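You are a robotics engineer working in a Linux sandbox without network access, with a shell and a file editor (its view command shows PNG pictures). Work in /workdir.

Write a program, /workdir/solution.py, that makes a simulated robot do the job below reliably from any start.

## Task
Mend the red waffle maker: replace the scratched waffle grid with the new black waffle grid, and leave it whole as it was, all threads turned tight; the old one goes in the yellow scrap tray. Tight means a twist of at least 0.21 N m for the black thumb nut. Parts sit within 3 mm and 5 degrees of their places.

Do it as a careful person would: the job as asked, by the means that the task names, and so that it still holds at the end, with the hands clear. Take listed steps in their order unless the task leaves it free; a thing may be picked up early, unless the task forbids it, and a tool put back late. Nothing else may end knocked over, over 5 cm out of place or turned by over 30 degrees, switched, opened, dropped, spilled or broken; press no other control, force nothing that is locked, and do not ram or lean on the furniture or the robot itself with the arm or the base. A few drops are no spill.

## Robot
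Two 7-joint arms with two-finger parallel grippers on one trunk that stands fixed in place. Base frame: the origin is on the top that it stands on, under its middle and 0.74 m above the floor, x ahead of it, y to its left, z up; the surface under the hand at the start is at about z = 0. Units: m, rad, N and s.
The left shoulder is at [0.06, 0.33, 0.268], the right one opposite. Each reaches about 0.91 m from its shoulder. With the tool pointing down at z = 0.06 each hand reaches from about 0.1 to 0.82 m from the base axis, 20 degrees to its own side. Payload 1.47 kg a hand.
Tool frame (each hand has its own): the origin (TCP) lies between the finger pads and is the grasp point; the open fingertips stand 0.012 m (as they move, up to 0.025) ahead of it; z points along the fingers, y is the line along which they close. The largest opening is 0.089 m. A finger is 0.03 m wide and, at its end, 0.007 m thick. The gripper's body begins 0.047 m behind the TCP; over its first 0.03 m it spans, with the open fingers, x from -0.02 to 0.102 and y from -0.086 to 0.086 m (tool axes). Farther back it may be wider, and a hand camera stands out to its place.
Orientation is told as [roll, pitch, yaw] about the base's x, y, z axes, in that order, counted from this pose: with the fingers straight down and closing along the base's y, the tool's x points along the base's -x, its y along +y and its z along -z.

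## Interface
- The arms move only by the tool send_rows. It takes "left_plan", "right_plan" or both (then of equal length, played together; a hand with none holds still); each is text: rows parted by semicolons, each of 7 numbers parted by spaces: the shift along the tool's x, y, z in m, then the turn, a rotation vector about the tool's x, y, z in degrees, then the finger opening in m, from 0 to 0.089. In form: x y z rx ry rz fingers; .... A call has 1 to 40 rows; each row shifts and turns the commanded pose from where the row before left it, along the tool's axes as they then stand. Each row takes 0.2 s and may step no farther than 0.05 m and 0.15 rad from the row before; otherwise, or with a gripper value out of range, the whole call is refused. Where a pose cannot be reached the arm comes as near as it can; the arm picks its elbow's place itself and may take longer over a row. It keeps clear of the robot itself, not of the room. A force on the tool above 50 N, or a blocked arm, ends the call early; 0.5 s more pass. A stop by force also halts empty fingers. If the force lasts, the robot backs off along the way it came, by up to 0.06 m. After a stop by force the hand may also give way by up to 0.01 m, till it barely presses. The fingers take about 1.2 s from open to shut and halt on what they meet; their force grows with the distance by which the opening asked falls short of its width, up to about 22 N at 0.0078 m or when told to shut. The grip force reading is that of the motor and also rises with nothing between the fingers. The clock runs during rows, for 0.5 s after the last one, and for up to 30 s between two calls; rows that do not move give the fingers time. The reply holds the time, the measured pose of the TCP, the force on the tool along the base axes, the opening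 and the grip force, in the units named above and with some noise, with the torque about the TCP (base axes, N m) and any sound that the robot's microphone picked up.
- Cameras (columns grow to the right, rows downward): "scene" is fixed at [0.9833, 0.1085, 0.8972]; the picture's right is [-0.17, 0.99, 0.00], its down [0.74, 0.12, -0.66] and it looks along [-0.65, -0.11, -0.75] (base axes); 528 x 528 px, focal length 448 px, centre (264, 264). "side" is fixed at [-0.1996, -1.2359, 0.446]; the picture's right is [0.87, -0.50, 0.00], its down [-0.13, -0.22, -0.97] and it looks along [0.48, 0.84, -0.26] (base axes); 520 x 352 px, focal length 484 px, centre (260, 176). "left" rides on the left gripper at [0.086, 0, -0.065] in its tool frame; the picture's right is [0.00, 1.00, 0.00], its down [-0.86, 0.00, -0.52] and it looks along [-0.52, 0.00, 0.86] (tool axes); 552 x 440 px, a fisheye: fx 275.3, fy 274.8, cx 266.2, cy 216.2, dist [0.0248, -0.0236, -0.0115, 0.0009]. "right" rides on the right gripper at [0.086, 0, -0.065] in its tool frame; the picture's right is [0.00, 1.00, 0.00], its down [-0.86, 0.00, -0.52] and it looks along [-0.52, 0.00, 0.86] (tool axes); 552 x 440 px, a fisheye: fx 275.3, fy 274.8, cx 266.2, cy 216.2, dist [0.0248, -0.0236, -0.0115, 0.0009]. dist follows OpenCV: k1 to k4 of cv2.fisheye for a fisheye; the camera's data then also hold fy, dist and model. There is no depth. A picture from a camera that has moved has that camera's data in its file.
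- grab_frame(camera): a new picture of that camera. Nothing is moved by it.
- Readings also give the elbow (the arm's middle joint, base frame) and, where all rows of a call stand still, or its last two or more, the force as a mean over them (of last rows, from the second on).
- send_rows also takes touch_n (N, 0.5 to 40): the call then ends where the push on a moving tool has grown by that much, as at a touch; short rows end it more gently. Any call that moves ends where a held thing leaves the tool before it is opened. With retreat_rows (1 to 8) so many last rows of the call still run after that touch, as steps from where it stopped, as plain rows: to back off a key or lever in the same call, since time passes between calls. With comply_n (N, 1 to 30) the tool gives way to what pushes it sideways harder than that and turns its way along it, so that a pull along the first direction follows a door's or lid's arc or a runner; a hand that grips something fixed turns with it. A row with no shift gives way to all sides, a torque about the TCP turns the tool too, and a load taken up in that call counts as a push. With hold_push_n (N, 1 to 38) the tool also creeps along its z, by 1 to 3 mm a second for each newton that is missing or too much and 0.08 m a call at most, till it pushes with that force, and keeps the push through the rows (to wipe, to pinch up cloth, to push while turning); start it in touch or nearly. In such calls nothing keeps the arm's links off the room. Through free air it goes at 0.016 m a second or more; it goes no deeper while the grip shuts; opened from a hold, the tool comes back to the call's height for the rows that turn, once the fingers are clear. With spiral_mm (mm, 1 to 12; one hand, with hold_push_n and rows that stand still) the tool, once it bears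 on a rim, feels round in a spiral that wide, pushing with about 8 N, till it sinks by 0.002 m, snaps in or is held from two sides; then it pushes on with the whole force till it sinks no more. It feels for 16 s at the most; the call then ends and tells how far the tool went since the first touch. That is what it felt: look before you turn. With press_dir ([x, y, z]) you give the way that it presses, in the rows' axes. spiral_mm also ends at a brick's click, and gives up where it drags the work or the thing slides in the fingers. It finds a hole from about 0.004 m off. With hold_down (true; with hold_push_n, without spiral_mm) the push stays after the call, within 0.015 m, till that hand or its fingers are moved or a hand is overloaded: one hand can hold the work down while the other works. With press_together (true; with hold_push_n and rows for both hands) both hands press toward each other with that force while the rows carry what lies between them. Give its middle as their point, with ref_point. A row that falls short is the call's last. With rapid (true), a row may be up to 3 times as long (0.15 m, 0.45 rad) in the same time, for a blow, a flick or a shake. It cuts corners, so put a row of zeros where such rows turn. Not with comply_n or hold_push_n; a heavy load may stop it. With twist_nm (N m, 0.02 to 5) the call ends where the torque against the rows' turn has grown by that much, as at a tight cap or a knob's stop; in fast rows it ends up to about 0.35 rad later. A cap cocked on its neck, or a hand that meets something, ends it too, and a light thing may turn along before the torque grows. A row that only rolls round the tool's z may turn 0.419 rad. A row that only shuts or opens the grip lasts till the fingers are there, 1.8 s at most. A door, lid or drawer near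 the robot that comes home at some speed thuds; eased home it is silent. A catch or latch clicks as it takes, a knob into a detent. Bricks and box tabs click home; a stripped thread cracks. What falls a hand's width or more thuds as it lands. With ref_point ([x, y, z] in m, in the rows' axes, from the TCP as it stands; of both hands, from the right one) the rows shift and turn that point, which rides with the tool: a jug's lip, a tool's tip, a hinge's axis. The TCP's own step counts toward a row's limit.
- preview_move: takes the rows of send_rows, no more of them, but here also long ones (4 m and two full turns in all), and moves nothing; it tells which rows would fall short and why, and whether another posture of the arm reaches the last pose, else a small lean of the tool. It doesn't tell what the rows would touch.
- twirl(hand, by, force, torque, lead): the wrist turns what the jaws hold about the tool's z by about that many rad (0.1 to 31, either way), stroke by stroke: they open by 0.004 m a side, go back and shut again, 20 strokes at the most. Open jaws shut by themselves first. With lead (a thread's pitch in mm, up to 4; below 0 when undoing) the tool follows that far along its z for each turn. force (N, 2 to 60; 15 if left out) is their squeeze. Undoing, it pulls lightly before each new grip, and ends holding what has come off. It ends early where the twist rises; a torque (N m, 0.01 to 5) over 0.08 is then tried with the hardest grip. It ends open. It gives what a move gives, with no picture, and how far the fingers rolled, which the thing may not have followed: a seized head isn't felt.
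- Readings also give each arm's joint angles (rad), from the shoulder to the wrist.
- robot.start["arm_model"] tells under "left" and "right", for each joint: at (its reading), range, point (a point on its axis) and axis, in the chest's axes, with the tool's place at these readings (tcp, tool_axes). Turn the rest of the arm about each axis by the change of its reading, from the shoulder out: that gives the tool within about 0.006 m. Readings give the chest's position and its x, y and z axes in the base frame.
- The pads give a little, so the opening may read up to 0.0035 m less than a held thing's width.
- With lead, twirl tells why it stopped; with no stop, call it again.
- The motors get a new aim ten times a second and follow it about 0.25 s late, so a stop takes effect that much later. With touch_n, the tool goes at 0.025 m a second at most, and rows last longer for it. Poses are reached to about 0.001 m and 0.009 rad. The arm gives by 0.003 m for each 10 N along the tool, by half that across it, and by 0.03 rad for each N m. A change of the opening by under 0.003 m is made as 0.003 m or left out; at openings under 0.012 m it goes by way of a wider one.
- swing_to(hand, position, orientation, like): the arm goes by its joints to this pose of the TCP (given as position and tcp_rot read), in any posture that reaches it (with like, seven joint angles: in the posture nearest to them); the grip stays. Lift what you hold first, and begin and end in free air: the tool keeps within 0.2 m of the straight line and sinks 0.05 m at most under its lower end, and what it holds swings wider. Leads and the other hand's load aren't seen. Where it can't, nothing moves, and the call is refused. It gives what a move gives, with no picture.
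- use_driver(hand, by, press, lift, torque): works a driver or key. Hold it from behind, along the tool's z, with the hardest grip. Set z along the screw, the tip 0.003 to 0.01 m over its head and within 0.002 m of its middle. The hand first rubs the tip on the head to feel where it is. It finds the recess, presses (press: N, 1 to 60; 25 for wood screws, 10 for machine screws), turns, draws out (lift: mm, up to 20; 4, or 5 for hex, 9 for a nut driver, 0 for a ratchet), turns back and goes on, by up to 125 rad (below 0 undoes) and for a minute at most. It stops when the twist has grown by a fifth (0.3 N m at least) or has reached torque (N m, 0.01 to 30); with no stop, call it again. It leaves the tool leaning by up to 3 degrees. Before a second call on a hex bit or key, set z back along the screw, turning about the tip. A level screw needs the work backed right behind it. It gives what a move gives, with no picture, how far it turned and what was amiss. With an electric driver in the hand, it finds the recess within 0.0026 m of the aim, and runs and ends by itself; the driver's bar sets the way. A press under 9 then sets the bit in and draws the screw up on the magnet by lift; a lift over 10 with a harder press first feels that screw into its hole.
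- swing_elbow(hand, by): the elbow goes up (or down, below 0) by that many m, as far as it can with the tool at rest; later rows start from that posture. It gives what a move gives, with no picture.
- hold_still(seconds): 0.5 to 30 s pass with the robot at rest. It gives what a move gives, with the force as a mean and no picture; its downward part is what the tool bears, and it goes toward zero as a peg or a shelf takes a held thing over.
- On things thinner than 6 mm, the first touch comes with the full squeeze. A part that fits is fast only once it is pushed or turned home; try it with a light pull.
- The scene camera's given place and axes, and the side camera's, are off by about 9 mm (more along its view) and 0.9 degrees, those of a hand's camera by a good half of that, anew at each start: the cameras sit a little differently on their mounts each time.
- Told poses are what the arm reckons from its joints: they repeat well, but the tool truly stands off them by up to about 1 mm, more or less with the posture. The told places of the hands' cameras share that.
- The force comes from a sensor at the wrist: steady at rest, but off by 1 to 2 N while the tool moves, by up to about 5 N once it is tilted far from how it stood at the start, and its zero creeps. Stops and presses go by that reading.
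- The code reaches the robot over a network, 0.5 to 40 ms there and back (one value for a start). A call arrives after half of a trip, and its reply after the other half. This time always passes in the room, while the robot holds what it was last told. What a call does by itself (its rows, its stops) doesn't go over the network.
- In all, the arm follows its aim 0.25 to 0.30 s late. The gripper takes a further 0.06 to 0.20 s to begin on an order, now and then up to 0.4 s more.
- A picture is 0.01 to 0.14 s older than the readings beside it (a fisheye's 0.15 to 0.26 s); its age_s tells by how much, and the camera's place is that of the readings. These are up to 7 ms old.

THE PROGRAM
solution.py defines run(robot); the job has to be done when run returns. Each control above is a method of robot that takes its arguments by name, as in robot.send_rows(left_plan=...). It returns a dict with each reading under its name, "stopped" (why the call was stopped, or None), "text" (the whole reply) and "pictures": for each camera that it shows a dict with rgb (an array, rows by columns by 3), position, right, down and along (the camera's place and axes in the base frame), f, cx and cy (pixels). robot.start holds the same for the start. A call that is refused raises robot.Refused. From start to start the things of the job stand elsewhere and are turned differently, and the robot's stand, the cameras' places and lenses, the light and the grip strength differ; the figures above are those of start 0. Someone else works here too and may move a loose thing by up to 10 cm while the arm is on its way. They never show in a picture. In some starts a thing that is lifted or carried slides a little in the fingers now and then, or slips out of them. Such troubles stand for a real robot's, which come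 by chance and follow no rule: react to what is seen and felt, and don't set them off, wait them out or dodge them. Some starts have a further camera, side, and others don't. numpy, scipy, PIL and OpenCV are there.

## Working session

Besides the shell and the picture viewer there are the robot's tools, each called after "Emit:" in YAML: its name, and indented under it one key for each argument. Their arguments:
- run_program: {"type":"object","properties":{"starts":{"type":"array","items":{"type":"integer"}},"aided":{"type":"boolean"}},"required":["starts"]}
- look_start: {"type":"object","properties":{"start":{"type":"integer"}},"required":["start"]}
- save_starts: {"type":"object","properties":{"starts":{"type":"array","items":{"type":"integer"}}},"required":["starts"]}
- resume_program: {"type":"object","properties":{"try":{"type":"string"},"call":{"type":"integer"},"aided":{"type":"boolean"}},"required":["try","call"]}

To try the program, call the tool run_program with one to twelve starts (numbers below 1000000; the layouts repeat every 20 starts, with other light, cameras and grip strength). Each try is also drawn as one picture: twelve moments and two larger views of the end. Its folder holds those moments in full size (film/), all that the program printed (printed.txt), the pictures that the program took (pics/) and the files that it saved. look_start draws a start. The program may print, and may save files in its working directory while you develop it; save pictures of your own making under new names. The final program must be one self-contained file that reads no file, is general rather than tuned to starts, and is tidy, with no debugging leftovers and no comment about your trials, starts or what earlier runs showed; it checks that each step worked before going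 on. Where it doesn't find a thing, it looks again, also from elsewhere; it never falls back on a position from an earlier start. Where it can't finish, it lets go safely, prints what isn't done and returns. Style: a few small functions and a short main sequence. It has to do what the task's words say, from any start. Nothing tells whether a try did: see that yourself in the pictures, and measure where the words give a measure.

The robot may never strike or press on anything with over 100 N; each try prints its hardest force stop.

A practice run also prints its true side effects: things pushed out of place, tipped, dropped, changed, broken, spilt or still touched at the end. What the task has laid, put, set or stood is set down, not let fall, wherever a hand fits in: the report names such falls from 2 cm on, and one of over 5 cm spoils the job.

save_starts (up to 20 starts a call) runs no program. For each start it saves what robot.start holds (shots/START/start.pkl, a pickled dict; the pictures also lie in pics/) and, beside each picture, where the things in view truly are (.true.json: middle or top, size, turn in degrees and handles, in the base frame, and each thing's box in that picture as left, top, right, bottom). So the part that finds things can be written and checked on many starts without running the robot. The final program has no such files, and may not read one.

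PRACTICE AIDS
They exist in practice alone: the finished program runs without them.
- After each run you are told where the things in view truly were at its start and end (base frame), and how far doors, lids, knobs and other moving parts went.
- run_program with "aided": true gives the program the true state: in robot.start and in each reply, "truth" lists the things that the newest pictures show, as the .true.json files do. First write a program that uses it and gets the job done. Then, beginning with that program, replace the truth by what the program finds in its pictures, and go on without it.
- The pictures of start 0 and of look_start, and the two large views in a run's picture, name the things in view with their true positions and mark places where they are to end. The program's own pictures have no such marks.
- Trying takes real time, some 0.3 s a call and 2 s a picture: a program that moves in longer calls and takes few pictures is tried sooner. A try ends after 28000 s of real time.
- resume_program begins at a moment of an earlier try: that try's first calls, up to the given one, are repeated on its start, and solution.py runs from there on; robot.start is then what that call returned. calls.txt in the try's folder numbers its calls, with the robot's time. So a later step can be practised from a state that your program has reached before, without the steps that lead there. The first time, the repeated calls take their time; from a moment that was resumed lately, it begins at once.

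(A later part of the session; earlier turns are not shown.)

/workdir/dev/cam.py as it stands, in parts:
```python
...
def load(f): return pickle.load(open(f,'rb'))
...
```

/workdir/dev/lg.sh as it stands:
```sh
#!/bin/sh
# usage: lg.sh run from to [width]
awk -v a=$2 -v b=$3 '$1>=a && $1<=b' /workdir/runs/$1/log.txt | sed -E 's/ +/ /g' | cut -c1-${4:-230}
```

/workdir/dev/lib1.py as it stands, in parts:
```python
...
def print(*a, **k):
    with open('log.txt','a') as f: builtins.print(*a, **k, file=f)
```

View /workdir/runs/029_start27/film.png

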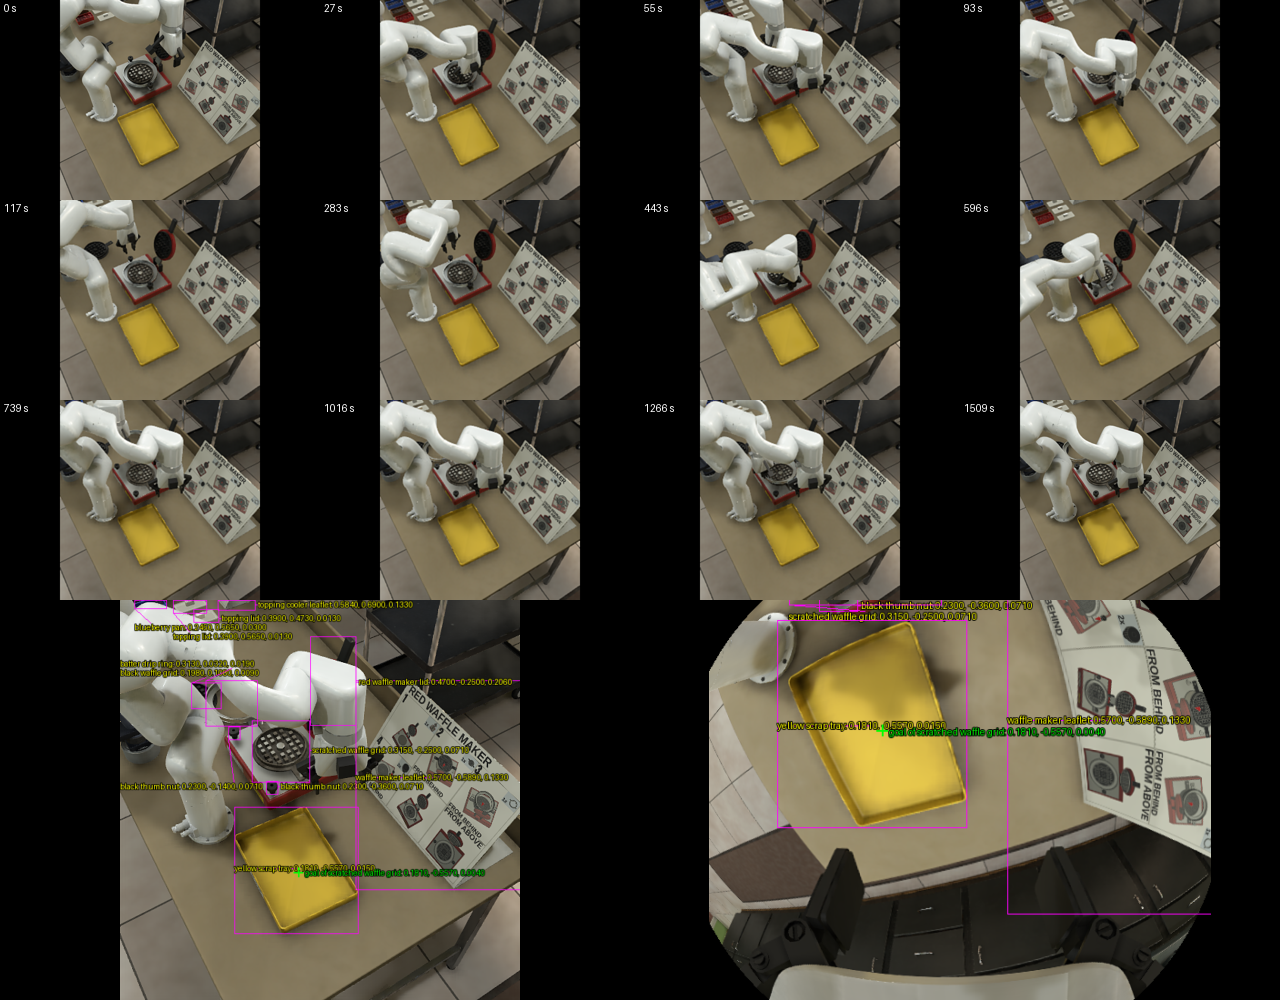

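```bash
cd /workdir && sh dev/lg.sh 029_start27 274 284 900 | grep ">>" | cut -c1-700 | head -4; echo; grep -h "out of reach" runs/02[089]_start*/log.txt | grep send_rows | sed -E 's/ +/ /g; s/F \[[^]]*\] op [0-9.]*//; s/left hand out of reach, approached as far as the arm can//' | awk '{print}' | cut -c1-330 | awk 'NR%6==1' | head -40
```

```text
 274 746.4 . send_rows left [0.2245, -0.245, 0.1385] [-2.8 -0.4 89.9] F [-0.1, 0.0, -1.5] op 0.0053 q [ 1.15 0.52 0.19 1.61 -0.17 1.02 -0.17] >> ['left hand out of reach, approached as far as the arm can: row 12 (row 12: the arm would meet the other arm; short by 0.005 m and 0.0 rad)']
 275 747.2 . send_rows left [0.2238, -0.2457, 0.1385] [-2.8 -0.4 89.9] F [-0.3, -0.1, -1.6] op 0.0053 q [ 1.15 0.52 0.19 1.61 -0.17 1.02 -0.16] >> ['left hand out of reach, approached as far as the arm can: row 1 (row 1: the arm would meet the other arm; short by 0.004 m and 0.0 rad)']
 281 760.5 . send_rows left [0.2235, -0.25, 0.1367] [-2.4 -0.8 90. ] F [-0.2, -0.1, -1.5] op 0.0055 q [ 0.5 0.93 1.19 1.52 -0.92 1.32 0.24] {'touch_n': 1.8} >> ['left hand out of reach, approached as far as the arm can: row 1 (row 1: the arm would meet the other arm; short by 0.039 m and 0.0 rad)']
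 282 761.3 . send_rows left [0.2235, -0.25, 0.1367] [-2.4 -0.8 90. ] F [-0.1, 0.1, -1.5] op 0.0055 q [ 0.5 0.93 1.19 1.52 -0.92 1.32 0.24] >> ['left hand out of reach, approached as far as the arm can: row 1 (row 1: the arm would meet the other arm; short by 0.004 m and 0.0 rad)']

 274 746.4 . send_rows left [0.2245, -0.245, 0.1385] [-2.8 -0.4 89.9]  q [ 1.15 0.52 0.19 1.61 -0.17 1.02 -0.17] >> [': row 12 (row 12: the arm would meet the other arm; short by 0.005 m and 0.0 rad)']
 334 850.1 . send_rows left [0.2234, -0.25, 0.1343] [-2.2 -0.8 90.3]  q [ 1.05 0.56 0.33 1.58 -0.24 1.04 -0.11] {'touch_n': 1.8} >> [': row 1 (row 1: the arm would meet the other arm; short by 0.037 m and 0.0 rad)']
 386 935.8 . send_rows left [0.2233, -0.2488, 0.1348] [-2.1 -0.7 89.6]  q [ 0.96 0.57 0.45 1.58 -0.32 1.06 -0.08] >> [': row 1 (row 1: the arm would meet the other arm; short by 0.004 m and 0.0 rad)']
 495 1128.1 . send_rows left [0.2234, -0.2504, 0.1274] [-1.6 0. 90.1]  q [ 0.5 0.92 1.16 1.55 -0.89 1.27 0.23] >> [': row 1 (row 1: the arm would meet the other arm; short by 0.004 m and 0.0 rad)']
 505 1150.8 . send_rows left [0.2234, -0.2504, 0.1274] [-1.6 0. 90.1]  q [ 0.5 0.92 1.16 1.55 -0.89 1.27 0.23] >> [': row 1 (row 1: the arm would meet the other arm; short by 0.004 m and 0.0 rad)']
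 517 1174.6 . send_rows left [0.2234, -0.2504, 0.1274] [-1.6 0. 90.1]  q [ 0.5 0.92 1.16 1.55 -0.89 1.27 0.23] >> [': row 1 (row 1: the arm would meet the other arm; short by 0.004 m and 0.0 rad)']
 527 1197.4 . send_rows left [0.2234, -0.2504, 0.1274] [-1.6 0. 90.1]  q [ 0.5 0.92 1.16 1.55 -0.89 1.27 0.23] >> [': row 1 (row 1: the arm would meet the other arm; short by 0.004 m and 0.0 rad)']
 539 1221.2 . send_rows left [0.2234, -0.2504, 0.1274] [-1.6 0. 90.1]  q [ 0.5 0.92 1.16 1.55 -0.89 1.27 0.23] >> [': row 1 (row 1: the arm would meet the other arm; short by 0.004 m and 0.0 rad)']
 549 1244.0 . send_rows left [0.2234, -0.2504, 0.1274] [-1.6 0. 90.1]  q [ 0.5 0.92 1.16 1.55 -0.89 1.27 0.23] >> [': row 1 (row 1: the arm would meet the other arm; short by 0.004 m and 0.0 rad)']
 561 1267.8 . send_rows left [0.2234, -0.2504, 0.1274] [-1.6 0. 90.1]  q [ 0.5 0.92 1.16 1.55 -0.89 1.27 0.23] >> [': row 1 (row 1: the arm would meet the other arm; short by 0.004 m and 0.0 rad)']
 571 1290.6 . send_rows left [0.2234, -0.2504, 0.1274] [-1.6 0. 90.1]  q [ 0.5 0.92 1.16 1.55 -0.89 1.27 0.23] >> [': row 1 (row 1: the arm would meet the other arm; short by 0.004 m and 0.0 rad)']
 585 1316.3 . send_rows left [0.2234, -0.2504, 0.1274] [-1.6 0. 90.1]  q [ 0.5 0.92 1.16 1.55 -0.89 1.27 0.23] >> [': row 1 (row 1: the arm would meet the other arm; short by 0.004 m and 0.0 rad)']
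 595 1339.1 . send_rows left [0.2234, -0.2504, 0.1274] [-1.6 0. 90.1]  q [ 0.5 0.92 1.16 1.55 -0.89 1.27 0.23] >> [': row 1 (row 1: the arm would meet the other arm; short by 0.004 m and 0.0 rad)']
 607 1362.8 . send_rows left [0.2234, -0.2504, 0.1274] [-1.6 0. 90.1]  q [ 0.5 0.92 1.16 1.55 -0.89 1.27 0.23] >> [': row 1 (row 1: the arm would meet the other arm; short by 0.004 m and 0.0 rad)']
 617 1385.6 . send_rows left [0.2234, -0.2504, 0.1274] [-1.6 0. 90.1]  q [ 0.5 0.92 1.16 1.55 -0.89 1.27 0.23] >> [': row 1 (row 1: the arm would meet the other arm; short by 0.004 m and 0.0 rad)']
 675 1482.1 . send_rows left [0.224, -0.2491, 0.1338] [-2.4 -0.1 89.5]  q [ 1.2 0.53 0.14 1.6 -0.13 1.01 -0.19] >> [': row 1 (row 1: the arm would meet the other arm; short by 0.004 m and 0.0 rad)']
 601 1212.9 . send_rows left [0.2875, -0.3559, 0.1489] [ -0.8 -12.1 9.8]  q [ 1.27 1.19 0.22 0.43 -0.41 1.51 -1.6 ] >> [': row 1 (row 1: the arm is stretched; short by 0.007 m and 0.0 rad)']
```

```bash
cd /workdir && for d in runs/02[089]_start*; do n=$(grep "out of reach" $d/log.txt | grep -c send_rows); [ $n -gt 0 ] && echo $d $n; done; awk '/move \(drip ring waffle/{f=1} /screw_on/{f=0} f' runs/028_start27/log.txt | grep -E "choose_grip ->|touch_n': 1.8|swing" | sed -E 's/ +/ /g' | cut -c1-170 | tail -12
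```

```text
runs/029_start27 93
runs/029_start48 6
 324 848.3 . swing_elbow left [0.3152, -0.2489, 0.2106] [-0.1 0. 20.1] F [-0.3, -0.1, 0.2] op 0.0889 q [ 0.89 0.62 0.39 1.27 -0.24 1.29 -1.51] {'by': 0.2} >> ['left hand 
 329 853.7 choose_grip -> (left 0 <0.0000 0.0000 0.0000 y0.0 t0.0>)
 333 860.5 choose_grip -> (left 0 <0.0000 0.0000 0.0000 y0.0 t0.0>)
 352 890.1 . swing_elbow left [0.3137, 0.5803, 0.3001] [ 0.2 -0.1 109.9] F [0.0, -0.3, 0.2] op 0.0889 q [-0.34 -0.45 -0.36 2.24 -0.16 1.34 -1.85] {'by': 0.2} >> ['left ha
 359 899.9 . swing_elbow left [0.3133, -0.2485, 0.2103] [ 0. -0.1 20.2] F [-0.3, 0.1, 0.1] op 0.0889 q [ 0.76 0.66 0.6 1.27 -0.37 1.32 -1.43] {'by': 0.2} >> ['left hand o
 361 901.9 . swing_elbow left [0.3148, -0.2487, 0.2104] [ 0. -0.1 19.7] F [-0.2, -0.1, 0.2] op 0.0889 q [ 0.89 0.62 0.39 1.28 -0.23 1.29 -1.52] {'by': 0.2} >> ['left hand
 364 905.0 choose_grip -> (left 0 <0.0000 0.0000 0.0000 y0.0 t0.0>)
 368 911.3 choose_grip -> (left 0 <0.0000 0.0000 0.0000 y0.0 t0.0>)
 387 943.4 . send_rows left [0.2219, -0.2501, 0.1106] [-5.2 -0.7 90.2] F [-0.4, -0.5, -1.1] op 0.0053 q [ 0.97 0.6 0.44 1.61 -0.4 1. 0. ] {'touch_n': 1.8} >> ["stopped in
 390 949.0 . send_rows left [0.2227, -0.2505, 0.1112] [-5.2 -0.8 90.8] F [-0.3, -0.2, -1.0] op 0.0053 q [ 0.97 0.61 0.44 1.61 -0.4 1.01 0.01] {'touch_n': 1.8} >> ["stoppe
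 393 955.0 . send_rows left [0.2218, -0.2507, 0.1089] [-4.8 -0.6 90.2] F [-0.4, -0.4, -0.7] op 0.0053 q [ 0.97 0.61 0.45 1.61 -0.4 1. -0. ] {'touch_n': 1.8} >> ["stopped 
 396 962.8 . send_rows left [0.2227, -0.2494, 0.1009] [-5.2 -0.8 89.7] F [0.0, -0.2, -1.7] op 0.0055 q [ 0.97 0.61 0.44 1.62 -0.41 0.98 -0. ] {'touch_n': 1.8} >> ["stoppe
```

```bash
cd /workdir && for d in runs/029_start27 runs/028_start27 runs/029_start48 runs/028_start46 runs/028_start25 runs/028_start21; do echo == $d; grep -E "\. \w+ right \[0\.[0-9]*, -0\.5[78][0-9]*, 0\.(29|30|3\])" $d/log.txt | sed -E 's/ +/ /g; s/F \[[^]]*\] op [0-9.]*//' | cut -c1-150; done; python - <<'E'
import pickle,numpy as np
s=pickle.load(open('/workdir/shots/7/start.pkl','rb'))
for k in ('left','right'):
    m=s['arm_model'][k]; print(k,s[k+'_joint angles'],s[k+'_elbow'],s[k+'_position'])
    for kk,v in m.items(): print('  ',kk,np.round(v,3).tolist())
print(s['chest position'])
E
```

```text
== runs/029_start27
 7 16.1 . send_rows right [0.2853, -0.5806, 0.3012] [ -0.1 0.1 -110. ]  q [-0.14 -0.58 -0.54 2.28 -0.29 1.39 -1.77] 
 8 17.1 . swing_elbow right [0.2853, -0.5806, 0.301] [ -0.1 0.1 -110.1]  q [-0.25 -0.55 -0.46 2.28 -0.24 1.37 -1.82] {'by': 0.2} >> ['right hand out o
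 9 18.0 . send_rows right [0.3158, -0.5798, 0.3004] [ -0.1 0. -110.1]  q [-0.22 -0.47 -0.45 2.23 -0.2 1.34 -1.8 ] 
 29 46.0 . send_rows right [0.3149, -0.5803, 0.2991] [ -0.1 0.2 -109.8]  q [ 0.56 -0.88 -0.92 2.18 -0.65 1.59 -1.37] 
 30 47.5 . swing_elbow right [0.3151, -0.5798, 0.2992] [ -0.1 0.2 -109.8]  q [-0.34 -0.44 -0.36 2.23 -0.15 1.33 -1.86] {'by': 0.2} >> ['right hand out
 31 48.5 . send_rows right [0.2842, -0.5795, 0.3] [ 0.3 0.1 -110.2]  q [-0.37 -0.54 -0.37 2.3 -0.19 1.35 -1.87] 
 191 620.3 . send_rows right [0.3161, -0.5808, 0.299] [ -0.1 0.4 -109.8]  q [ 1.22 -1.59 -0.76 2.09 -1.1 2.26 -0.89] 
 192 621.9 . swing_elbow right [0.3162, -0.5799, 0.2993] [ -0.2 0.2 -109.8]  q [ 0.44 -0.76 -0.88 2.2 -0.56 1.51 -1.46] {'by': 0.2} 
 193 622.8 . send_rows right [0.2843, -0.5799, 0.2997] [ 0.4 -0.3 -109.9]  q [ 0.35 -0.86 -0.82 2.26 -0.59 1.55 -1.47] 
 194 624.8 . swing_to right [0.2846, -0.5796, 0.2999] [ -0.1 0.2 -109.9]  q [-0.76 -0.49 -0.06 2.29 -0.03 1.34 -2.03] {'position': [0.2846884271197910
== runs/028_start27
 7 16.4 . send_rows right [0.2853, -0.5807, 0.3012] [ 0. 0.1 -110. ]  q [-0.14 -0.58 -0.54 2.28 -0.29 1.39 -1.77] 
 8 17.4 . swing_elbow right [0.2854, -0.5802, 0.3012] [ 0. 0.1 -110.1]  q [-0.26 -0.55 -0.46 2.28 -0.24 1.37 -1.82] {'by': 0.2} >> ['right hand out of
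 9 18.3 . send_rows right [0.3155, -0.5805, 0.3002] [ -0.1 0.1 -110. ]  q [-0.22 -0.47 -0.45 2.23 -0.2 1.34 -1.8 ] 
 29 46.8 . send_rows right [0.3139, -0.5803, 0.2988] [ 0. 0.3 -110.2]  q [ 0.56 -0.88 -0.92 2.19 -0.65 1.59 -1.36] 
 30 48.4 . swing_elbow right [0.314, -0.5803, 0.2991] [ 0. 0.3 -110.2]  q [-0.28 -0.46 -0.41 2.24 -0.18 1.34 -1.83] {'by': 0.2} >> ['right hand out of
 31 49.3 . send_rows right [0.2837, -0.5797, 0.2998] [ -0.1 -0.2 -110.2]  q [-0.3 -0.55 -0.42 2.29 -0.22 1.36 -1.84] 
 192 628.6 . send_rows right [0.314, -0.5804, 0.2995] [ -0.2 0.3 -110. ]  q [ 1.06 -1.44 -0.85 2.11 -1.01 2.09 -0.99] 
 193 630.3 . swing_elbow right [0.314, -0.5799, 0.2996] [ -0.3 0.3 -110. ]  q [ 0.05 -0.55 -0.66 2.22 -0.33 1.39 -1.68] {'by': 0.2} 
 194 631.2 . send_rows right [0.2854, -0.5802, 0.3006] [ 0.2 -0.3 -110. ]  q [ 0.01 -0.65 -0.64 2.28 -0.38 1.41 -1.69] 
 227 685.7 . swing_elbow right [0.2853, -0.5803, 0.3005] [ 0.1 -0.3 -110. ]  q [-0.29 -0.55 -0.43 2.29 -0.23 1.36 -1.84] {'by': 0.2} >> ['right hand o
 292 799.3 . send_rows right [0.314, -0.5801, 0.3009] [ 0.1 0. -110.3]  q [ 0.8 -1.14 -0.92 2.15 -0.84 1.8 -1.17] 
 293 801.1 . swing_elbow right [0.3141, -0.5797, 0.3005] [ 0. 0.1 -109.8]  q [-0.31 -0.46 -0.38 2.24 -0.17 1.34 -1.84] {'by': 0.2} >> ['right hand out
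 294 802.0 . send_rows right [0.2841, -0.5805, 0.3002] [ 0.1 0.1 -110.3]  q [-0.34 -0.54 -0.39 2.29 -0.2 1.36 -1.86] 
 407 979.3 . send_rows right [0.3142, -0.5793, 0.3001] [ 0.1 0. -110.3]  q [-0.3 -0.46 -0.38 2.24 -0.17 1.34 -1.83] 
 545 1479.5 . send_rows right [0.3142, -0.5804, 0.2998] [ -0.1 -0.1 -110.1]  q [ 0.06 -0.55 -0.66 2.22 -0.33 1.38 -1.68] 
 546 1480.8 . swing_elbow right [0.3143, -0.5803, 0.2995] [ -0.1 -0.1 -110.2]  q [-0.44 -0.43 -0.28 2.24 -0.12 1.33 -1.88] {'by': 0.2} >> ['right hand
 547 1481.7 . send_rows right [0.2842, -0.5802, 0.3002] [ 0.2 0. -109.8]  q [-0.46 -0.52 -0.3 2.3 -0.15 1.35 -1.92] 
== runs/029_start48
 8 16.5 . send_rows right [0.3619, -0.5804, 0.2994] [ 0.1 0.2 -110.2]  q [ 0.08 -0.38 -0.65 2.13 -0.23 1.33 -1.7 ] 
 9 17.5 . send_rows right [0.3316, -0.5794, 0.2998] [ 0.1 0.1 -109.9]  q [ 0.04 -0.48 -0.63 2.2 -0.28 1.35 -1.7 ] 
 10 18.5 . swing_elbow right [0.332, -0.5794, 0.2997] [ 0. 0.1 -109.9]  q [-0.15 -0.43 -0.49 2.2 -0.2 1.33 -1.78] {'by': 0.2} >> ['right hand out of r
 11 19.6 . send_rows right [0.3624, -0.5803, 0.2994] [ 0. 0.1 -109.9]  q [-0.12 -0.34 -0.49 2.13 -0.16 1.31 -1.77] 
 30 46.4 . send_rows right [0.3646, -0.5806, 0.3002] [ 0. 0.2 -110.3]  q [ 0.39 -0.5 -0.88 2.11 -0.38 1.38 -1.56] 
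 31 47.6 . swing_elbow right [0.3644, -0.5802, 0.3001] [ 0.1 0.2 -110.4]  q [ 0.02 -0.36 -0.61 2.12 -0.21 1.32 -1.72] {'by': 0.2} >> ['right hand out 
 32 48.5 . send_rows right [0.3347, -0.5799, 0.3] [ 0.1 -0.3 -109.9]  q [-0.01 -0.46 -0.59 2.19 -0.26 1.34 -1.72] 
 57 84.1 . swing_elbow right [0.3347, -0.5801, 0.2998] [ 0. -0.4 -109.9]  q [-0.2 -0.41 -0.45 2.2 -0.19 1.32 -1.79] {'by': 0.2} >> ['right hand out of
 205 633.1 . send_rows right [0.3643, -0.5807, 0.2999] [ 0. 0.2 -110.3]  q [ 0.64 -0.68 -1. 2.09 -0.56 1.48 -1.4 ] 
 206 634.5 . swing_elbow right [0.3646, -0.58, 0.2998] [ 0.1 0. -110. ]  q [ 0.01 -0.36 -0.6 2.13 -0.2 1.32 -1.73] {'by': 0.2} >> ['right hand out of 
 207 635.4 . send_rows right [0.335, -0.5803, 0.2998] [ 0.1 0. -110.1]  q [-0.02 -0.45 -0.59 2.19 -0.25 1.34 -1.73] 
 208 636.4 . send_rows right [0.3642, -0.5802, 0.3003] [ 0. 0. -110.1]  q [ 0.01 -0.36 -0.6 2.12 -0.2 1.32 -1.72] 
 232 671.7 . send_rows right [0.3651, -0.5809, 0.3] [ -0.2 -0.1 -110. ]  q [-0.02 -0.34 -0.57 2.12 -0.19 1.32 -1.74] 
 233 672.6 . send_rows right [0.3355, -0.5797, 0.2994] [ -0.1 -0.1 -109.9]  q [-0.05 -0.44 -0.56 2.19 -0.24 1.34 -1.74] 
 234 673.6 . send_rows right [0.3652, -0.5794, 0.3002] [ -0.2 -0.2 -109.9]  q [-0.02 -0.35 -0.57 2.12 -0.2 1.32 -1.73] 
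 282 756.0 . send_rows right [0.3647, -0.5807, 0.2997] [ 0. 0. -110.]  q [ 0.22 -0.42 -0.76 2.12 -0.29 1.34 -1.65] 
 283 757.0 . swing_elbow right [0.3646, -0.5802, 0.2995] [ 0. 0. -110.]  q [ 0.06 -0.37 -0.64 2.12 -0.22 1.32 -1.71] {'by': 0.2} >> ['right hand out o
 284 758.0 . send_rows right [0.3347, -0.5796, 0.3] [ 0. 0. -110.1]  q [ 0.02 -0.47 -0.62 2.19 -0.27 1.35 -1.7 ] 
 285 759.0 . swing_elbow right [0.3349, -0.5797, 0.3002] [ 0. 0. -110.]  q [-0.18 -0.42 -0.47 2.19 -0.19 1.33 -1.78] {'by': 0.2} >> ['right hand out o
 286 759.9 . send_rows right [0.365, -0.5796, 0.3004] [ 0. 0. -110.]  q [-0.14 -0.33 -0.47 2.12 -0.15 1.31 -1.77] 
 345 851.5 . send_rows right [0.3629, -0.5809, 0.2996] [ 0. 0.1 -110.3]  q [ 0.04 -0.37 -0.62 2.13 -0.22 1.32 -1.71] 
 346 852.5 . send_rows right [0.3348, -0.5796, 0.3001] [ 0.3 0.1 -110. ]  q [ 0.01 -0.47 -0.61 2.19 -0.26 1.34 -1.71] 
 347 853.5 . swing_elbow right [0.3348, -0.5798, 0.3] [ 0.2 0.1 -110.1]  q [-0.18 -0.42 -0.47 2.2 -0.19 1.33 -1.78] {'by': 0.2} >> ['right hand out of
 348 854.4 . send_rows right [0.365, -0.5797, 0.3] [ 0. 0. -109.8]  q [-0.14 -0.33 -0.47 2.13 -0.15 1.31 -1.78] 
 374 896.2 . send_rows right [0.3596, -0.5806, 0.2997] [ 0.1 0.3 -110.2]  q [-0.18 -0.34 -0.44 2.14 -0.14 1.31 -1.79] 
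 375 897.2 . send_rows right [0.33, -0.5809, 0.2999] [ 0.1 0.3 -110.3]  q [-0.21 -0.42 -0.45 2.2 -0.18 1.33 -1.8 ] 
 376 898.1 . send_rows right [0.3607, -0.5808, 0.2995] [ 0. 0.3 -110.3]  q [-0.18 -0.33 -0.44 2.13 -0.14 1.31 -1.78] 
 505 1070.0 . send_rows right [0.3587, -0.58, 0.3012] [ -0.1 0. -110.1]  q [ 0.51 -0.6 -0.94 2.11 -0.48 1.44 -1.48] 
 506 1071.5 . swing_elbow right [0.3589, -0.5795, 0.3007] [ -0.1 0. -110.1]  q [-0.18 -0.34 -0.44 2.14 -0.15 1.32 -1.78] {'by': 0.2} >> ['right hand o
 507 1072.4 . send_rows right [0.3286, -0.5808, 0.3006] [ 0. 0. -109.7]  q [-0.21 -0.43 -0.45 2.2 -0.19 1.33 -1.8 ] 
 508 1073.4 . send_rows right [0.3593, -0.5803, 0.3005] [ -0.1 0. -109.6]  q [-0.18 -0.34 -0.45 2.14 -0.15 1.32 -1.79] 
 536 1115.2 . send_rows right [0.3584, -0.5807, 0.3002] [ 0.1 0.2 -109.9]  q [-0.27 -0.33 -0.37 2.14 -0.12 1.31 -1.82] 
 537 1116.2 . send_rows right [0.3285, -0.5801, 0.3001] [ 0.2 0.2 -110. ]  q [-0.33 -0.41 -0.35 2.21 -0.14 1.32 -1.84] 
 538 1117.1 . send_rows right [0.3595, -0.5795, 0.2997] [ 0.1 -0.3 -109.9]  q [-0.3 -0.32 -0.34 2.14 -0.12 1.3 -1.82] 
 568 1164.3 . send_rows right [0.3591, -0.5803, 0.3002] [ 0.1 -0.1 -110. ]  q [-0.18 -0.34 -0.45 2.14 -0.15 1.31 -1.78] 
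 569 1165.3 . send_rows right [0.3287, -0.5796, 0.2995] [ 0.1 -0.1 -109.9]  q [-0.2 -0.43 -0.45 2.21 -0.19 1.33 -1.79] 
 570 1166.3 . send_rows right [0.3584, -0.5795, 0.2998] [ 0.1 -0.1 -109.9]  q [-0.17 -0.35 -0.45 2.14 -0.15 1.31 -1.78] 
 578 1179.0 . send_rows right [0.358, -0.5802, 0.3008] [ 0.2 0.1 -109.9]  q [-0.19 -0.34 -0.44 2.14 -0.14 1.31 -1.79] 
 579 1179.9 . send_rows right [0.3282, -0.5793, 0.3001] [ 0.2 0.1 -109.8]  q [-0.22 -0.43 -0.44 2.21 -0.18 1.33 -1.8 ] 
 623 1251.2 . send_rows right [0.359, -0.579, 0.2997] [ 0.2 0.1 -109.8]  q [-0.18 -0.34 -0.44 2.14 -0.15 1.31 -1.79] 
 639 1273.0 . send_rows right [0.3583, -0.5797, 0.3006] [ -0.1 0. -110.2]  q [-0.13 -0.35 -0.48 2.14 -0.16 1.32 -1.77] 
 640 1273.9 . send_rows right [0.3296, -0.5796, 0.3006] [ 0. 0. -110.1]  q [-0.16 -0.44 -0.48 2.2 -0.2 1.34 -1.78] 
 641 1274.9 . send_rows right [0.359, -0.5796, 0.3002] [ -0.1 0. -110.1]  q [-0.13 -0.35 -0.48 2.14 -0.16 1.32 -1.77] 
 692 1348.4 . send_rows right [0.359, -0.5808, 0.2994] [ -0.2 0.2 -110.3]  q [ 0.27 -0.46 -0.8 2.13 -0.32 1.36 -1.62] 
 693 1349.7 . swing_elbow right [0.3594, -0.5802, 0.2994] [ -0.1 0.2 -110.2]  q [-0.36 -0.31 -0.3 2.14 -0.09 1.31 -1.83] {'by': 0.2} >> ['right hand o
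 694 1350.7 . send_rows right [0.3279, -0.5802, 0.3004] [ -0.1 0.2 -109.7]  q [-0.38 -0.4 -0.31 2.21 -0.12 1.32 -1.86] 
 695 1351.7 . send_rows right [0.3581, -0.5801, 0.2997] [ -0.1 -0.3 -109.8]  q [-0.35 -0.32 -0.3 2.14 -0.1 1.31 -1.83] 
 809 1528.1 . send_rows right [0.358, -0.5807, 0.2995] [ -0.3 0. -110.1]  q [ 0.48 -0.58 -0.92 2.12 -0.46 1.42 -1.51] 
 810 1529.3 . swing_elbow right [0.3587, -0.5796, 0.2997] [ -0.2 -0.1 -110.1]  q [ 0.01 -0.38 -0.6 2.14 -0.22 1.33 -1.72] {'by': 0.2} >> ['right hand 
 811 1530.3 . send_rows right [0.3284, -0.5807, 0.2997] [ 0.3 0. -110.1]  q [-0.03 -0.48 -0.59 2.21 -0.26 1.34 -1.72] 
 812 1531.3 . swing_elbow right [0.3281, -0.5802, 0.2997] [ 0.3 0. -110.1]  q [-0.22 -0.43 -0.44 2.21 -0.18 1.32 -1.8 ] {'by': 0.2} >> ['right hand ou
 813 1533.0 . send_rows right [0.3578, -0.5805, 0.3] [ -0.1 0. -109.6]  q [-0.19 -0.34 -0.44 2.14 -0.15 1.31 -1.8 ] 
 823 1550.5 . send_rows right [0.3596, -0.5803, 0.299] [ 0.1 0.2 -110. ]  q [-0.1 -0.35 -0.51 2.14 -0.17 1.31 -1.76] 
 824 1551.4 . send_rows right [0.3287, -0.5795, 0.2995] [ 0.2 0.2 -110. ]  q [-0.13 -0.45 -0.51 2.21 -0.22 1.34 -1.77] 
 851 1595.2 . send_rows right [0.3593, -0.5791, 0.3001] [ 0.1 0.2 -109.9]  q [-0.09 -0.36 -0.51 2.14 -0.18 1.32 -1.76] 
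 902 1674.6 . send_rows right [0.3584, -0.5795, 0.3003] [ -0.1 0.1 -110.1]  q [ 0.25 -0.46 -0.78 2.13 -0.32 1.36 -1.62] 
 903 1676.0 . swing_elbow right [0.3589, -0.5798, 0.3007] [ -0.1 0.1 -110.2]  q [-0.44 -0.31 -0.22 2.14 -0.07 1.31 -1.85] {'by': 0.2} >> ['right hand 
 904 1677.0 . send_rows right [0.3282, -0.5798, 0.2999] [ 0.2 0. -109.9]  q [-0.46 -0.4 -0.24 2.21 -0.1 1.31 -1.88] 
 905 1677.9 . send_rows right [0.3592, -0.5795, 0.2998] [ 0.1 0. -109.8]  q [-0.43 -0.31 -0.23 2.14 -0.07 1.3 -1.86] 
 944 1735.5 . send_rows right [0.3811, -0.5806, 0.2995] [ -0.1 -0.2 -110.1]  q [ 0.02 -0.3 -0.59 2.09 -0.18 1.31 -1.73] 
 945 1736.4 . send_rows right [0.3513, -0.5797, 0.2999] [ -0.1 -0.2 -110.1]  q [-0.01 -0.4 -0.58 2.15 -0.22 1.33 -1.72] 
 946 1737.4 . send_rows right [0.3817, -0.5796, 0.2995] [ -0.1 -0.2 -110.1]  q [ 0.02 -0.3 -0.59 2.09 -0.18 1.31 -1.73] 
 980 1786.5 . send_rows right [0.3794, -0.5804, 0.3008] [ 0.2 0.1 -109.9]  q [ 0.07 -0.32 -0.64 2.09 -0.19 1.31 -1.72] 
 981 1787.4 . send_rows right [0.3498, -0.5795, 0.3005] [ 0.2 0.1 -110.4]  q [ 0.03 -0.42 -0.62 2.16 -0.24 1.34 -1.7 ] 
 982 1789.1 . send_rows right [0.379, -0.58, 0.3009] [ 0.2 0.1 -110.3]  q [ 0.06 -0.32 -0.64 2.09 -0.19 1.32 -1.71] 
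1012 1832.2 . send_rows right [0.3812, -0.5803, 0.2993] [ -0.1 0.1 -109.6]  q [ 0.13 -0.32 -0.68 2.08 -0.21 1.32 -1.71] 
1013 1833.1 . send_rows right [0.3517, -0.5797, 0.2994] [ -0.1 0.1 -110.1]  q [ 0.09 -0.42 -0.66 2.15 -0.26 1.34 -1.69] 
1014 1834.9 . send_rows right [0.3804, -0.5807, 0.2994] [ -0.1 0.1 -110.1]  q [ 0.12 -0.32 -0.68 2.08 -0.21 1.32 -1.7 ] 
1024 1853.1 . send_rows right [0.3804, -0.5782, 0.2991] [ 0.1 -0.1 -109.8]  q [ 0.27 -0.38 -0.79 2.09 -0.27 1.33 -1.64] 
1025 1854.1 . swing_elbow right [0.3806, -0.5785, 0.2993] [ 0.1 0. -109.8]  q [ 0.09 -0.32 -0.65 2.09 -0.2 1.31 -1.71] {'by': 0.2} >> ['right hand out
1026 1855.0 . send_rows right [0.3504, -0.5795, 0.3003] [ 0.1 -0.1 -110.3]  q [ 0.05 -0.42 -0.64 2.15 -0.25 1.34 -1.7 ] 
== runs/028_start46
 6 14.9 . send_rows right [0.3429, -0.5797, 0.2993] [ -0.1 0. -110.1]  q [-0.49 -0.35 -0.2 2.18 -0.07 1.31 -1.88] 
 7 15.9 . send_rows right [0.3734, -0.5796, 0.2986] [ -0.1 0. -110.2]  q [-0.47 -0.27 -0.18 2.11 -0.05 1.3 -1.85] 
 27 44.3 . send_rows right [0.3646, -0.5809, 0.2984] [ -0.3 0.3 -109.8]  q [ 0.27 -0.43 -0.8 2.12 -0.31 1.35 -1.64] 
 28 45.9 . swing_elbow right [0.3647, -0.5808, 0.2981] [ -0.3 0.3 -109.9]  q [-0.55 -0.28 -0.13 2.13 -0.03 1.3 -1.88] {'by': 0.2} >> ['right hand out 
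 29 46.8 . send_rows right [0.3349, -0.58, 0.3006] [ 0.2 -0.2 -109.9]  q [-0.56 -0.37 -0.15 2.2 -0.06 1.31 -1.91] 
 173 609.5 . send_rows right [0.3653, -0.5806, 0.3001] [ 0.1 0.1 -109.9]  q [-0.01 -0.35 -0.58 2.12 -0.19 1.32 -1.74] 
 174 610.5 . send_rows right [0.3354, -0.5795, 0.3002] [ 0.1 0.1 -109.8]  q [-0.04 -0.45 -0.57 2.19 -0.24 1.34 -1.74] 
 293 805.2 . send_rows right [0.364, -0.5805, 0.2999] [ 0. 0.2 -110. ]  q [ 0.42 -0.52 -0.9 2.11 -0.4 1.39 -1.55] 
 294 806.9 . swing_elbow right [0.3642, -0.58, 0.2996] [ 0. 0.2 -109.9]  q [-0.56 -0.29 -0.11 2.13 -0.03 1.3 -1.88] {'by': 0.2} >> ['right hand out of
 295 808.0 . send_rows right [0.3348, -0.5806, 0.2999] [ 0.1 -0.3 -110. ]  q [-0.58 -0.37 -0.14 2.2 -0.05 1.31 -1.91] 
 296 808.9 . send_rows right [0.3652, -0.5796, 0.3003] [ 0.1 -0.3 -110. ]  q [-0.55 -0.29 -0.12 2.13 -0.04 1.3 -1.87] 
 468 1349.1 . send_rows right [0.3644, -0.579, 0.3021] [ 0.2 -0.3 -110. ]  q [ 0.27 -0.45 -0.79 2.12 -0.32 1.36 -1.62] 
 469 1350.5 . swing_elbow right [0.3644, -0.5787, 0.3017] [ 0.2 -0.2 -110.1]  q [-0.34 -0.31 -0.3 2.13 -0.1 1.31 -1.82] {'by': 0.2} >> ['right hand ou
 470 1351.4 . send_rows right [0.3348, -0.5802, 0.2998] [ 0.3 -0.3 -110.1]  q [-0.36 -0.39 -0.32 2.2 -0.13 1.31 -1.84] 
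== runs/028_start25
 8 13.8 . send_rows right [0.3631, -0.5803, 0.3] [ 0.3 0.1 -109.9]  q [ 0.1 -0.39 -0.67 2.13 -0.24 1.33 -1.7 ] 
 9 14.8 . send_rows right [0.333, -0.58, 0.2999] [ 0.3 0.1 -110. ]  q [ 0.06 -0.49 -0.65 2.2 -0.29 1.35 -1.69] 
 10 15.8 . swing_elbow right [0.333, -0.58, 0.2997] [ 0.2 0.2 -109.9]  q [-0.13 -0.44 -0.5 2.2 -0.21 1.33 -1.77] {'by': 0.2} >> ['right hand out of re
 11 16.8 . send_rows right [0.3634, -0.5803, 0.2997] [ 0. -0.3 -110. ]  q [-0.1 -0.34 -0.5 2.13 -0.17 1.31 -1.76] 
 30 44.6 . send_rows right [0.3631, -0.5794, 0.3011] [ 0.3 0. -110. ]  q [ 0.42 -0.53 -0.89 2.12 -0.41 1.39 -1.54] 
 31 46.1 . swing_elbow right [0.3636, -0.5789, 0.3012] [ 0.1 -0.2 -110. ]  q [-0.39 -0.3 -0.26 2.13 -0.08 1.3 -1.83] {'by': 0.2} >> ['right hand out o
 32 47.1 . send_rows right [0.3338, -0.5803, 0.3] [ -0.1 0. -110.1]  q [-0.4 -0.38 -0.28 2.2 -0.11 1.32 -1.86] 
 56 81.2 . send_rows right [0.3656, -0.5807, 0.3] [ -0.2 -0.1 -110.1]  q [-0.38 -0.29 -0.27 2.12 -0.08 1.31 -1.83] 
 62 92.4 . send_rows right [0.3652, -0.5803, 0.3001] [ 0.1 0.4 -110.2]  q [-0.36 -0.3 -0.29 2.12 -0.08 1.3 -1.83] 
 63 93.4 . send_rows right [0.3357, -0.5798, 0.2997] [ 0.2 -0.1 -109.8]  q [-0.42 -0.38 -0.26 2.2 -0.1 1.31 -1.87] 
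 128 352.5 . send_rows right [0.3658, -0.5802, 0.2999] [ 0.1 -0.1 -109.7]  q [-0.39 -0.3 -0.25 2.13 -0.08 1.3 -1.84] 
 184 611.2 . send_rows right [0.3644, -0.5802, 0.3003] [ 0.1 0.1 -110. ]  q [ 0.46 -0.54 -0.92 2.11 -0.43 1.4 -1.53] 
 185 612.5 . swing_elbow right [0.364, -0.5798, 0.2994] [ 0. 0.1 -110. ]  q [-0.07 -0.34 -0.53 2.13 -0.18 1.31 -1.75] {'by': 0.2} >> ['right hand out 
 186 613.5 . send_rows right [0.3341, -0.5797, 0.2998] [ 0.1 0.1 -109.9]  q [-0.1 -0.44 -0.53 2.19 -0.22 1.34 -1.76] 
 251 723.7 . send_rows right [0.3346, -0.5803, 0.2997] [ 0. 0.1 -110.1]  q [-0.07 -0.44 -0.56 2.19 -0.23 1.34 -1.74] 
 414 1132.3 . send_rows right [0.3664, -0.5798, 0.2996] [ 0. 0. -110.1]  q [-0.03 -0.34 -0.56 2.12 -0.18 1.32 -1.74] 
 479 1367.4 . send_rows right [0.364, -0.5793, 0.3003] [ -0.3 -0.2 -110. ]  q [-0.03 -0.35 -0.56 2.12 -0.19 1.32 -1.74] 
 480 1368.3 . send_rows right [0.3337, -0.5799, 0.3006] [ 0.1 -0.1 -110.2]  q [-0.07 -0.45 -0.55 2.19 -0.24 1.34 -1.74] 
== runs/028_start21
 8 12.8 . send_rows right [0.3705, -0.5803, 0.3006] [ 0. 0.1 -109.9]  q [ 0.36 -0.45 -0.86 2.1 -0.34 1.36 -1.6 ] 
 9 14.1 . swing_elbow right [0.3709, -0.5798, 0.3004] [ 0. 0.1 -109.7]  q [-0.12 -0.31 -0.48 2.11 -0.15 1.31 -1.77] {'by': 0.2} >> ['right hand out of
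 10 15.0 . send_rows right [0.3407, -0.58, 0.2993] [ 0. 0.1 -110.2]  q [-0.14 -0.4 -0.49 2.18 -0.19 1.32 -1.77] 
 11 16.0 . send_rows right [0.3719, -0.5796, 0.2993] [ 0. 0.1 -110.2]  q [-0.11 -0.31 -0.49 2.11 -0.14 1.31 -1.76] 
 29 42.8 . send_rows right [0.3659, -0.5798, 0.3019] [ 0. 0.2 -109.8]  q [ 0.51 -0.57 -0.94 2.1 -0.45 1.42 -1.5 ] 
 30 44.0 . swing_elbow right [0.3658, -0.5793, 0.3017] [ 0.1 0.2 -109.9]  q [ 0.04 -0.36 -0.62 2.12 -0.21 1.33 -1.72] {'by': 0.2} >> ['right hand out 
 31 45.0 . send_rows right [0.3351, -0.5795, 0.2998] [ 0. -0.4 -109.8]  q [ 0. -0.46 -0.6 2.19 -0.27 1.35 -1.71] 
 53 76.1 . swing_elbow right [0.3348, -0.5799, 0.2996] [ -0.1 -0.4 -109.8]  q [-0.19 -0.41 -0.45 2.2 -0.19 1.33 -1.79] {'by': 0.2} >> ['right hand out
 54 77.0 . send_rows right [0.3658, -0.5799, 0.3] [ 0.1 0.1 -109.9]  q [-0.16 -0.32 -0.46 2.12 -0.14 1.31 -1.78] 
 60 88.7 . send_rows right [0.3651, -0.5807, 0.3] [ -0.1 0.2 -110.2]  q [-0.15 -0.32 -0.47 2.12 -0.14 1.31 -1.78] 
 61 89.7 . send_rows right [0.335, -0.58, 0.3004] [ 0. 0.1 -110.2]  q [-0.18 -0.41 -0.47 2.19 -0.19 1.33 -1.78] 
 126 351.4 . send_rows right [0.3658, -0.5799, 0.2999] [ -0.1 0.1 -110.1]  q [-0.14 -0.32 -0.47 2.12 -0.15 1.31 -1.77] 
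 181 604.8 . send_rows right [0.3646, -0.5804, 0.2999] [ -0.2 0.1 -110. ]  q [-0.13 -0.32 -0.48 2.12 -0.15 1.32 -1.77] 
 182 605.7 . send_rows right [0.3349, -0.5794, 0.2998] [ 0. 0.1 -110.1]  q [-0.16 -0.42 -0.48 2.19 -0.19 1.33 -1.78] 
 219 666.0 . send_rows right [0.3651, -0.5794, 0.2997] [ 0. 0. -110.1]  q [-0.13 -0.33 -0.48 2.13 -0.16 1.31 -1.77] 
 250 712.8 . send_rows right [0.3637, -0.58, 0.3] [ 0.1 0.2 -110.2]  q [-0.41 -0.3 -0.24 2.13 -0.07 1.3 -1.84] 
 251 713.7 . send_rows right [0.3344, -0.5804, 0.2999] [ 0.1 0.1 -110.1]  q [-0.43 -0.38 -0.26 2.2 -0.1 1.31 -1.87] 
 669 1483.5 . send_rows right [0.3654, -0.5802, 0.3001] [ 0. 0.1 -110.1]  q [-0.4 -0.3 -0.25 2.13 -0.07 1.3 -1.84] 
 743 1776.7 . send_rows right [0.3652, -0.58, 0.2999] [ -0.1 -0.1 -110.1]  q [-0.44 -0.29 -0.22 2.13 -0.07 1.3 -1.85] 
 744 1777.6 . send_rows right [0.3361, -0.5799, 0.3004] [ -0.1 -0.1 -110. ]  q [-0.46 -0.37 -0.24 2.19 -0.09 1.31 -1.87] 
left [0.86, -0.063, 0.103, 1.663, 0.005, 1.539, -2.176] [0.0783, 0.3011, 0.564] [0.318, -0.0449, 0.3841]
   at [0.861, -0.063, 0.103, 1.663, 0.005, 1.539, -2.177]
   range [[-3.054, 3.054], [-2.025, 2.059], [-3.054, 3.054], [-0.052, 3.159], [-3.054, 3.054], [-1.658, 3.107], [-3.054, 3.054]]
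   point [[0.06, 0.33, 0.0], [0.06, 0.33, 0.0], [0.048, 0.344, 0.292], [0.078, 0.301, 0.296], [0.274, 0.018, 0.363], [0.274, 0.018, 0.363], [0.318, -0.045, 0.266]]
   axis [[0.0, 0.0, -1.0], [0.759, 0.652, 0.0], [0.041, -0.048, -0.998], [0.821, 0.57, 0.006], [-0.57, 0.821, 0.03], [0.821, 0.571, 0.001], [-0.002, 0.001, 1.0]]Traceback (most recent call last):
  File "<stdin>", line 5, in <module>
    return _wrapfunc(a, 'round', decimals=decimals, out=out)
    return _wrapit(obj, method, *args, **kwds)
    result = getattr(arr, method)(*args, **kwds)
numpy._core._exceptions._UFuncOutputCastingError: Cannot cast ufunc 'multiply' output from dtype('float64') to dtype('bool') with casting rule 'same_kind'
```

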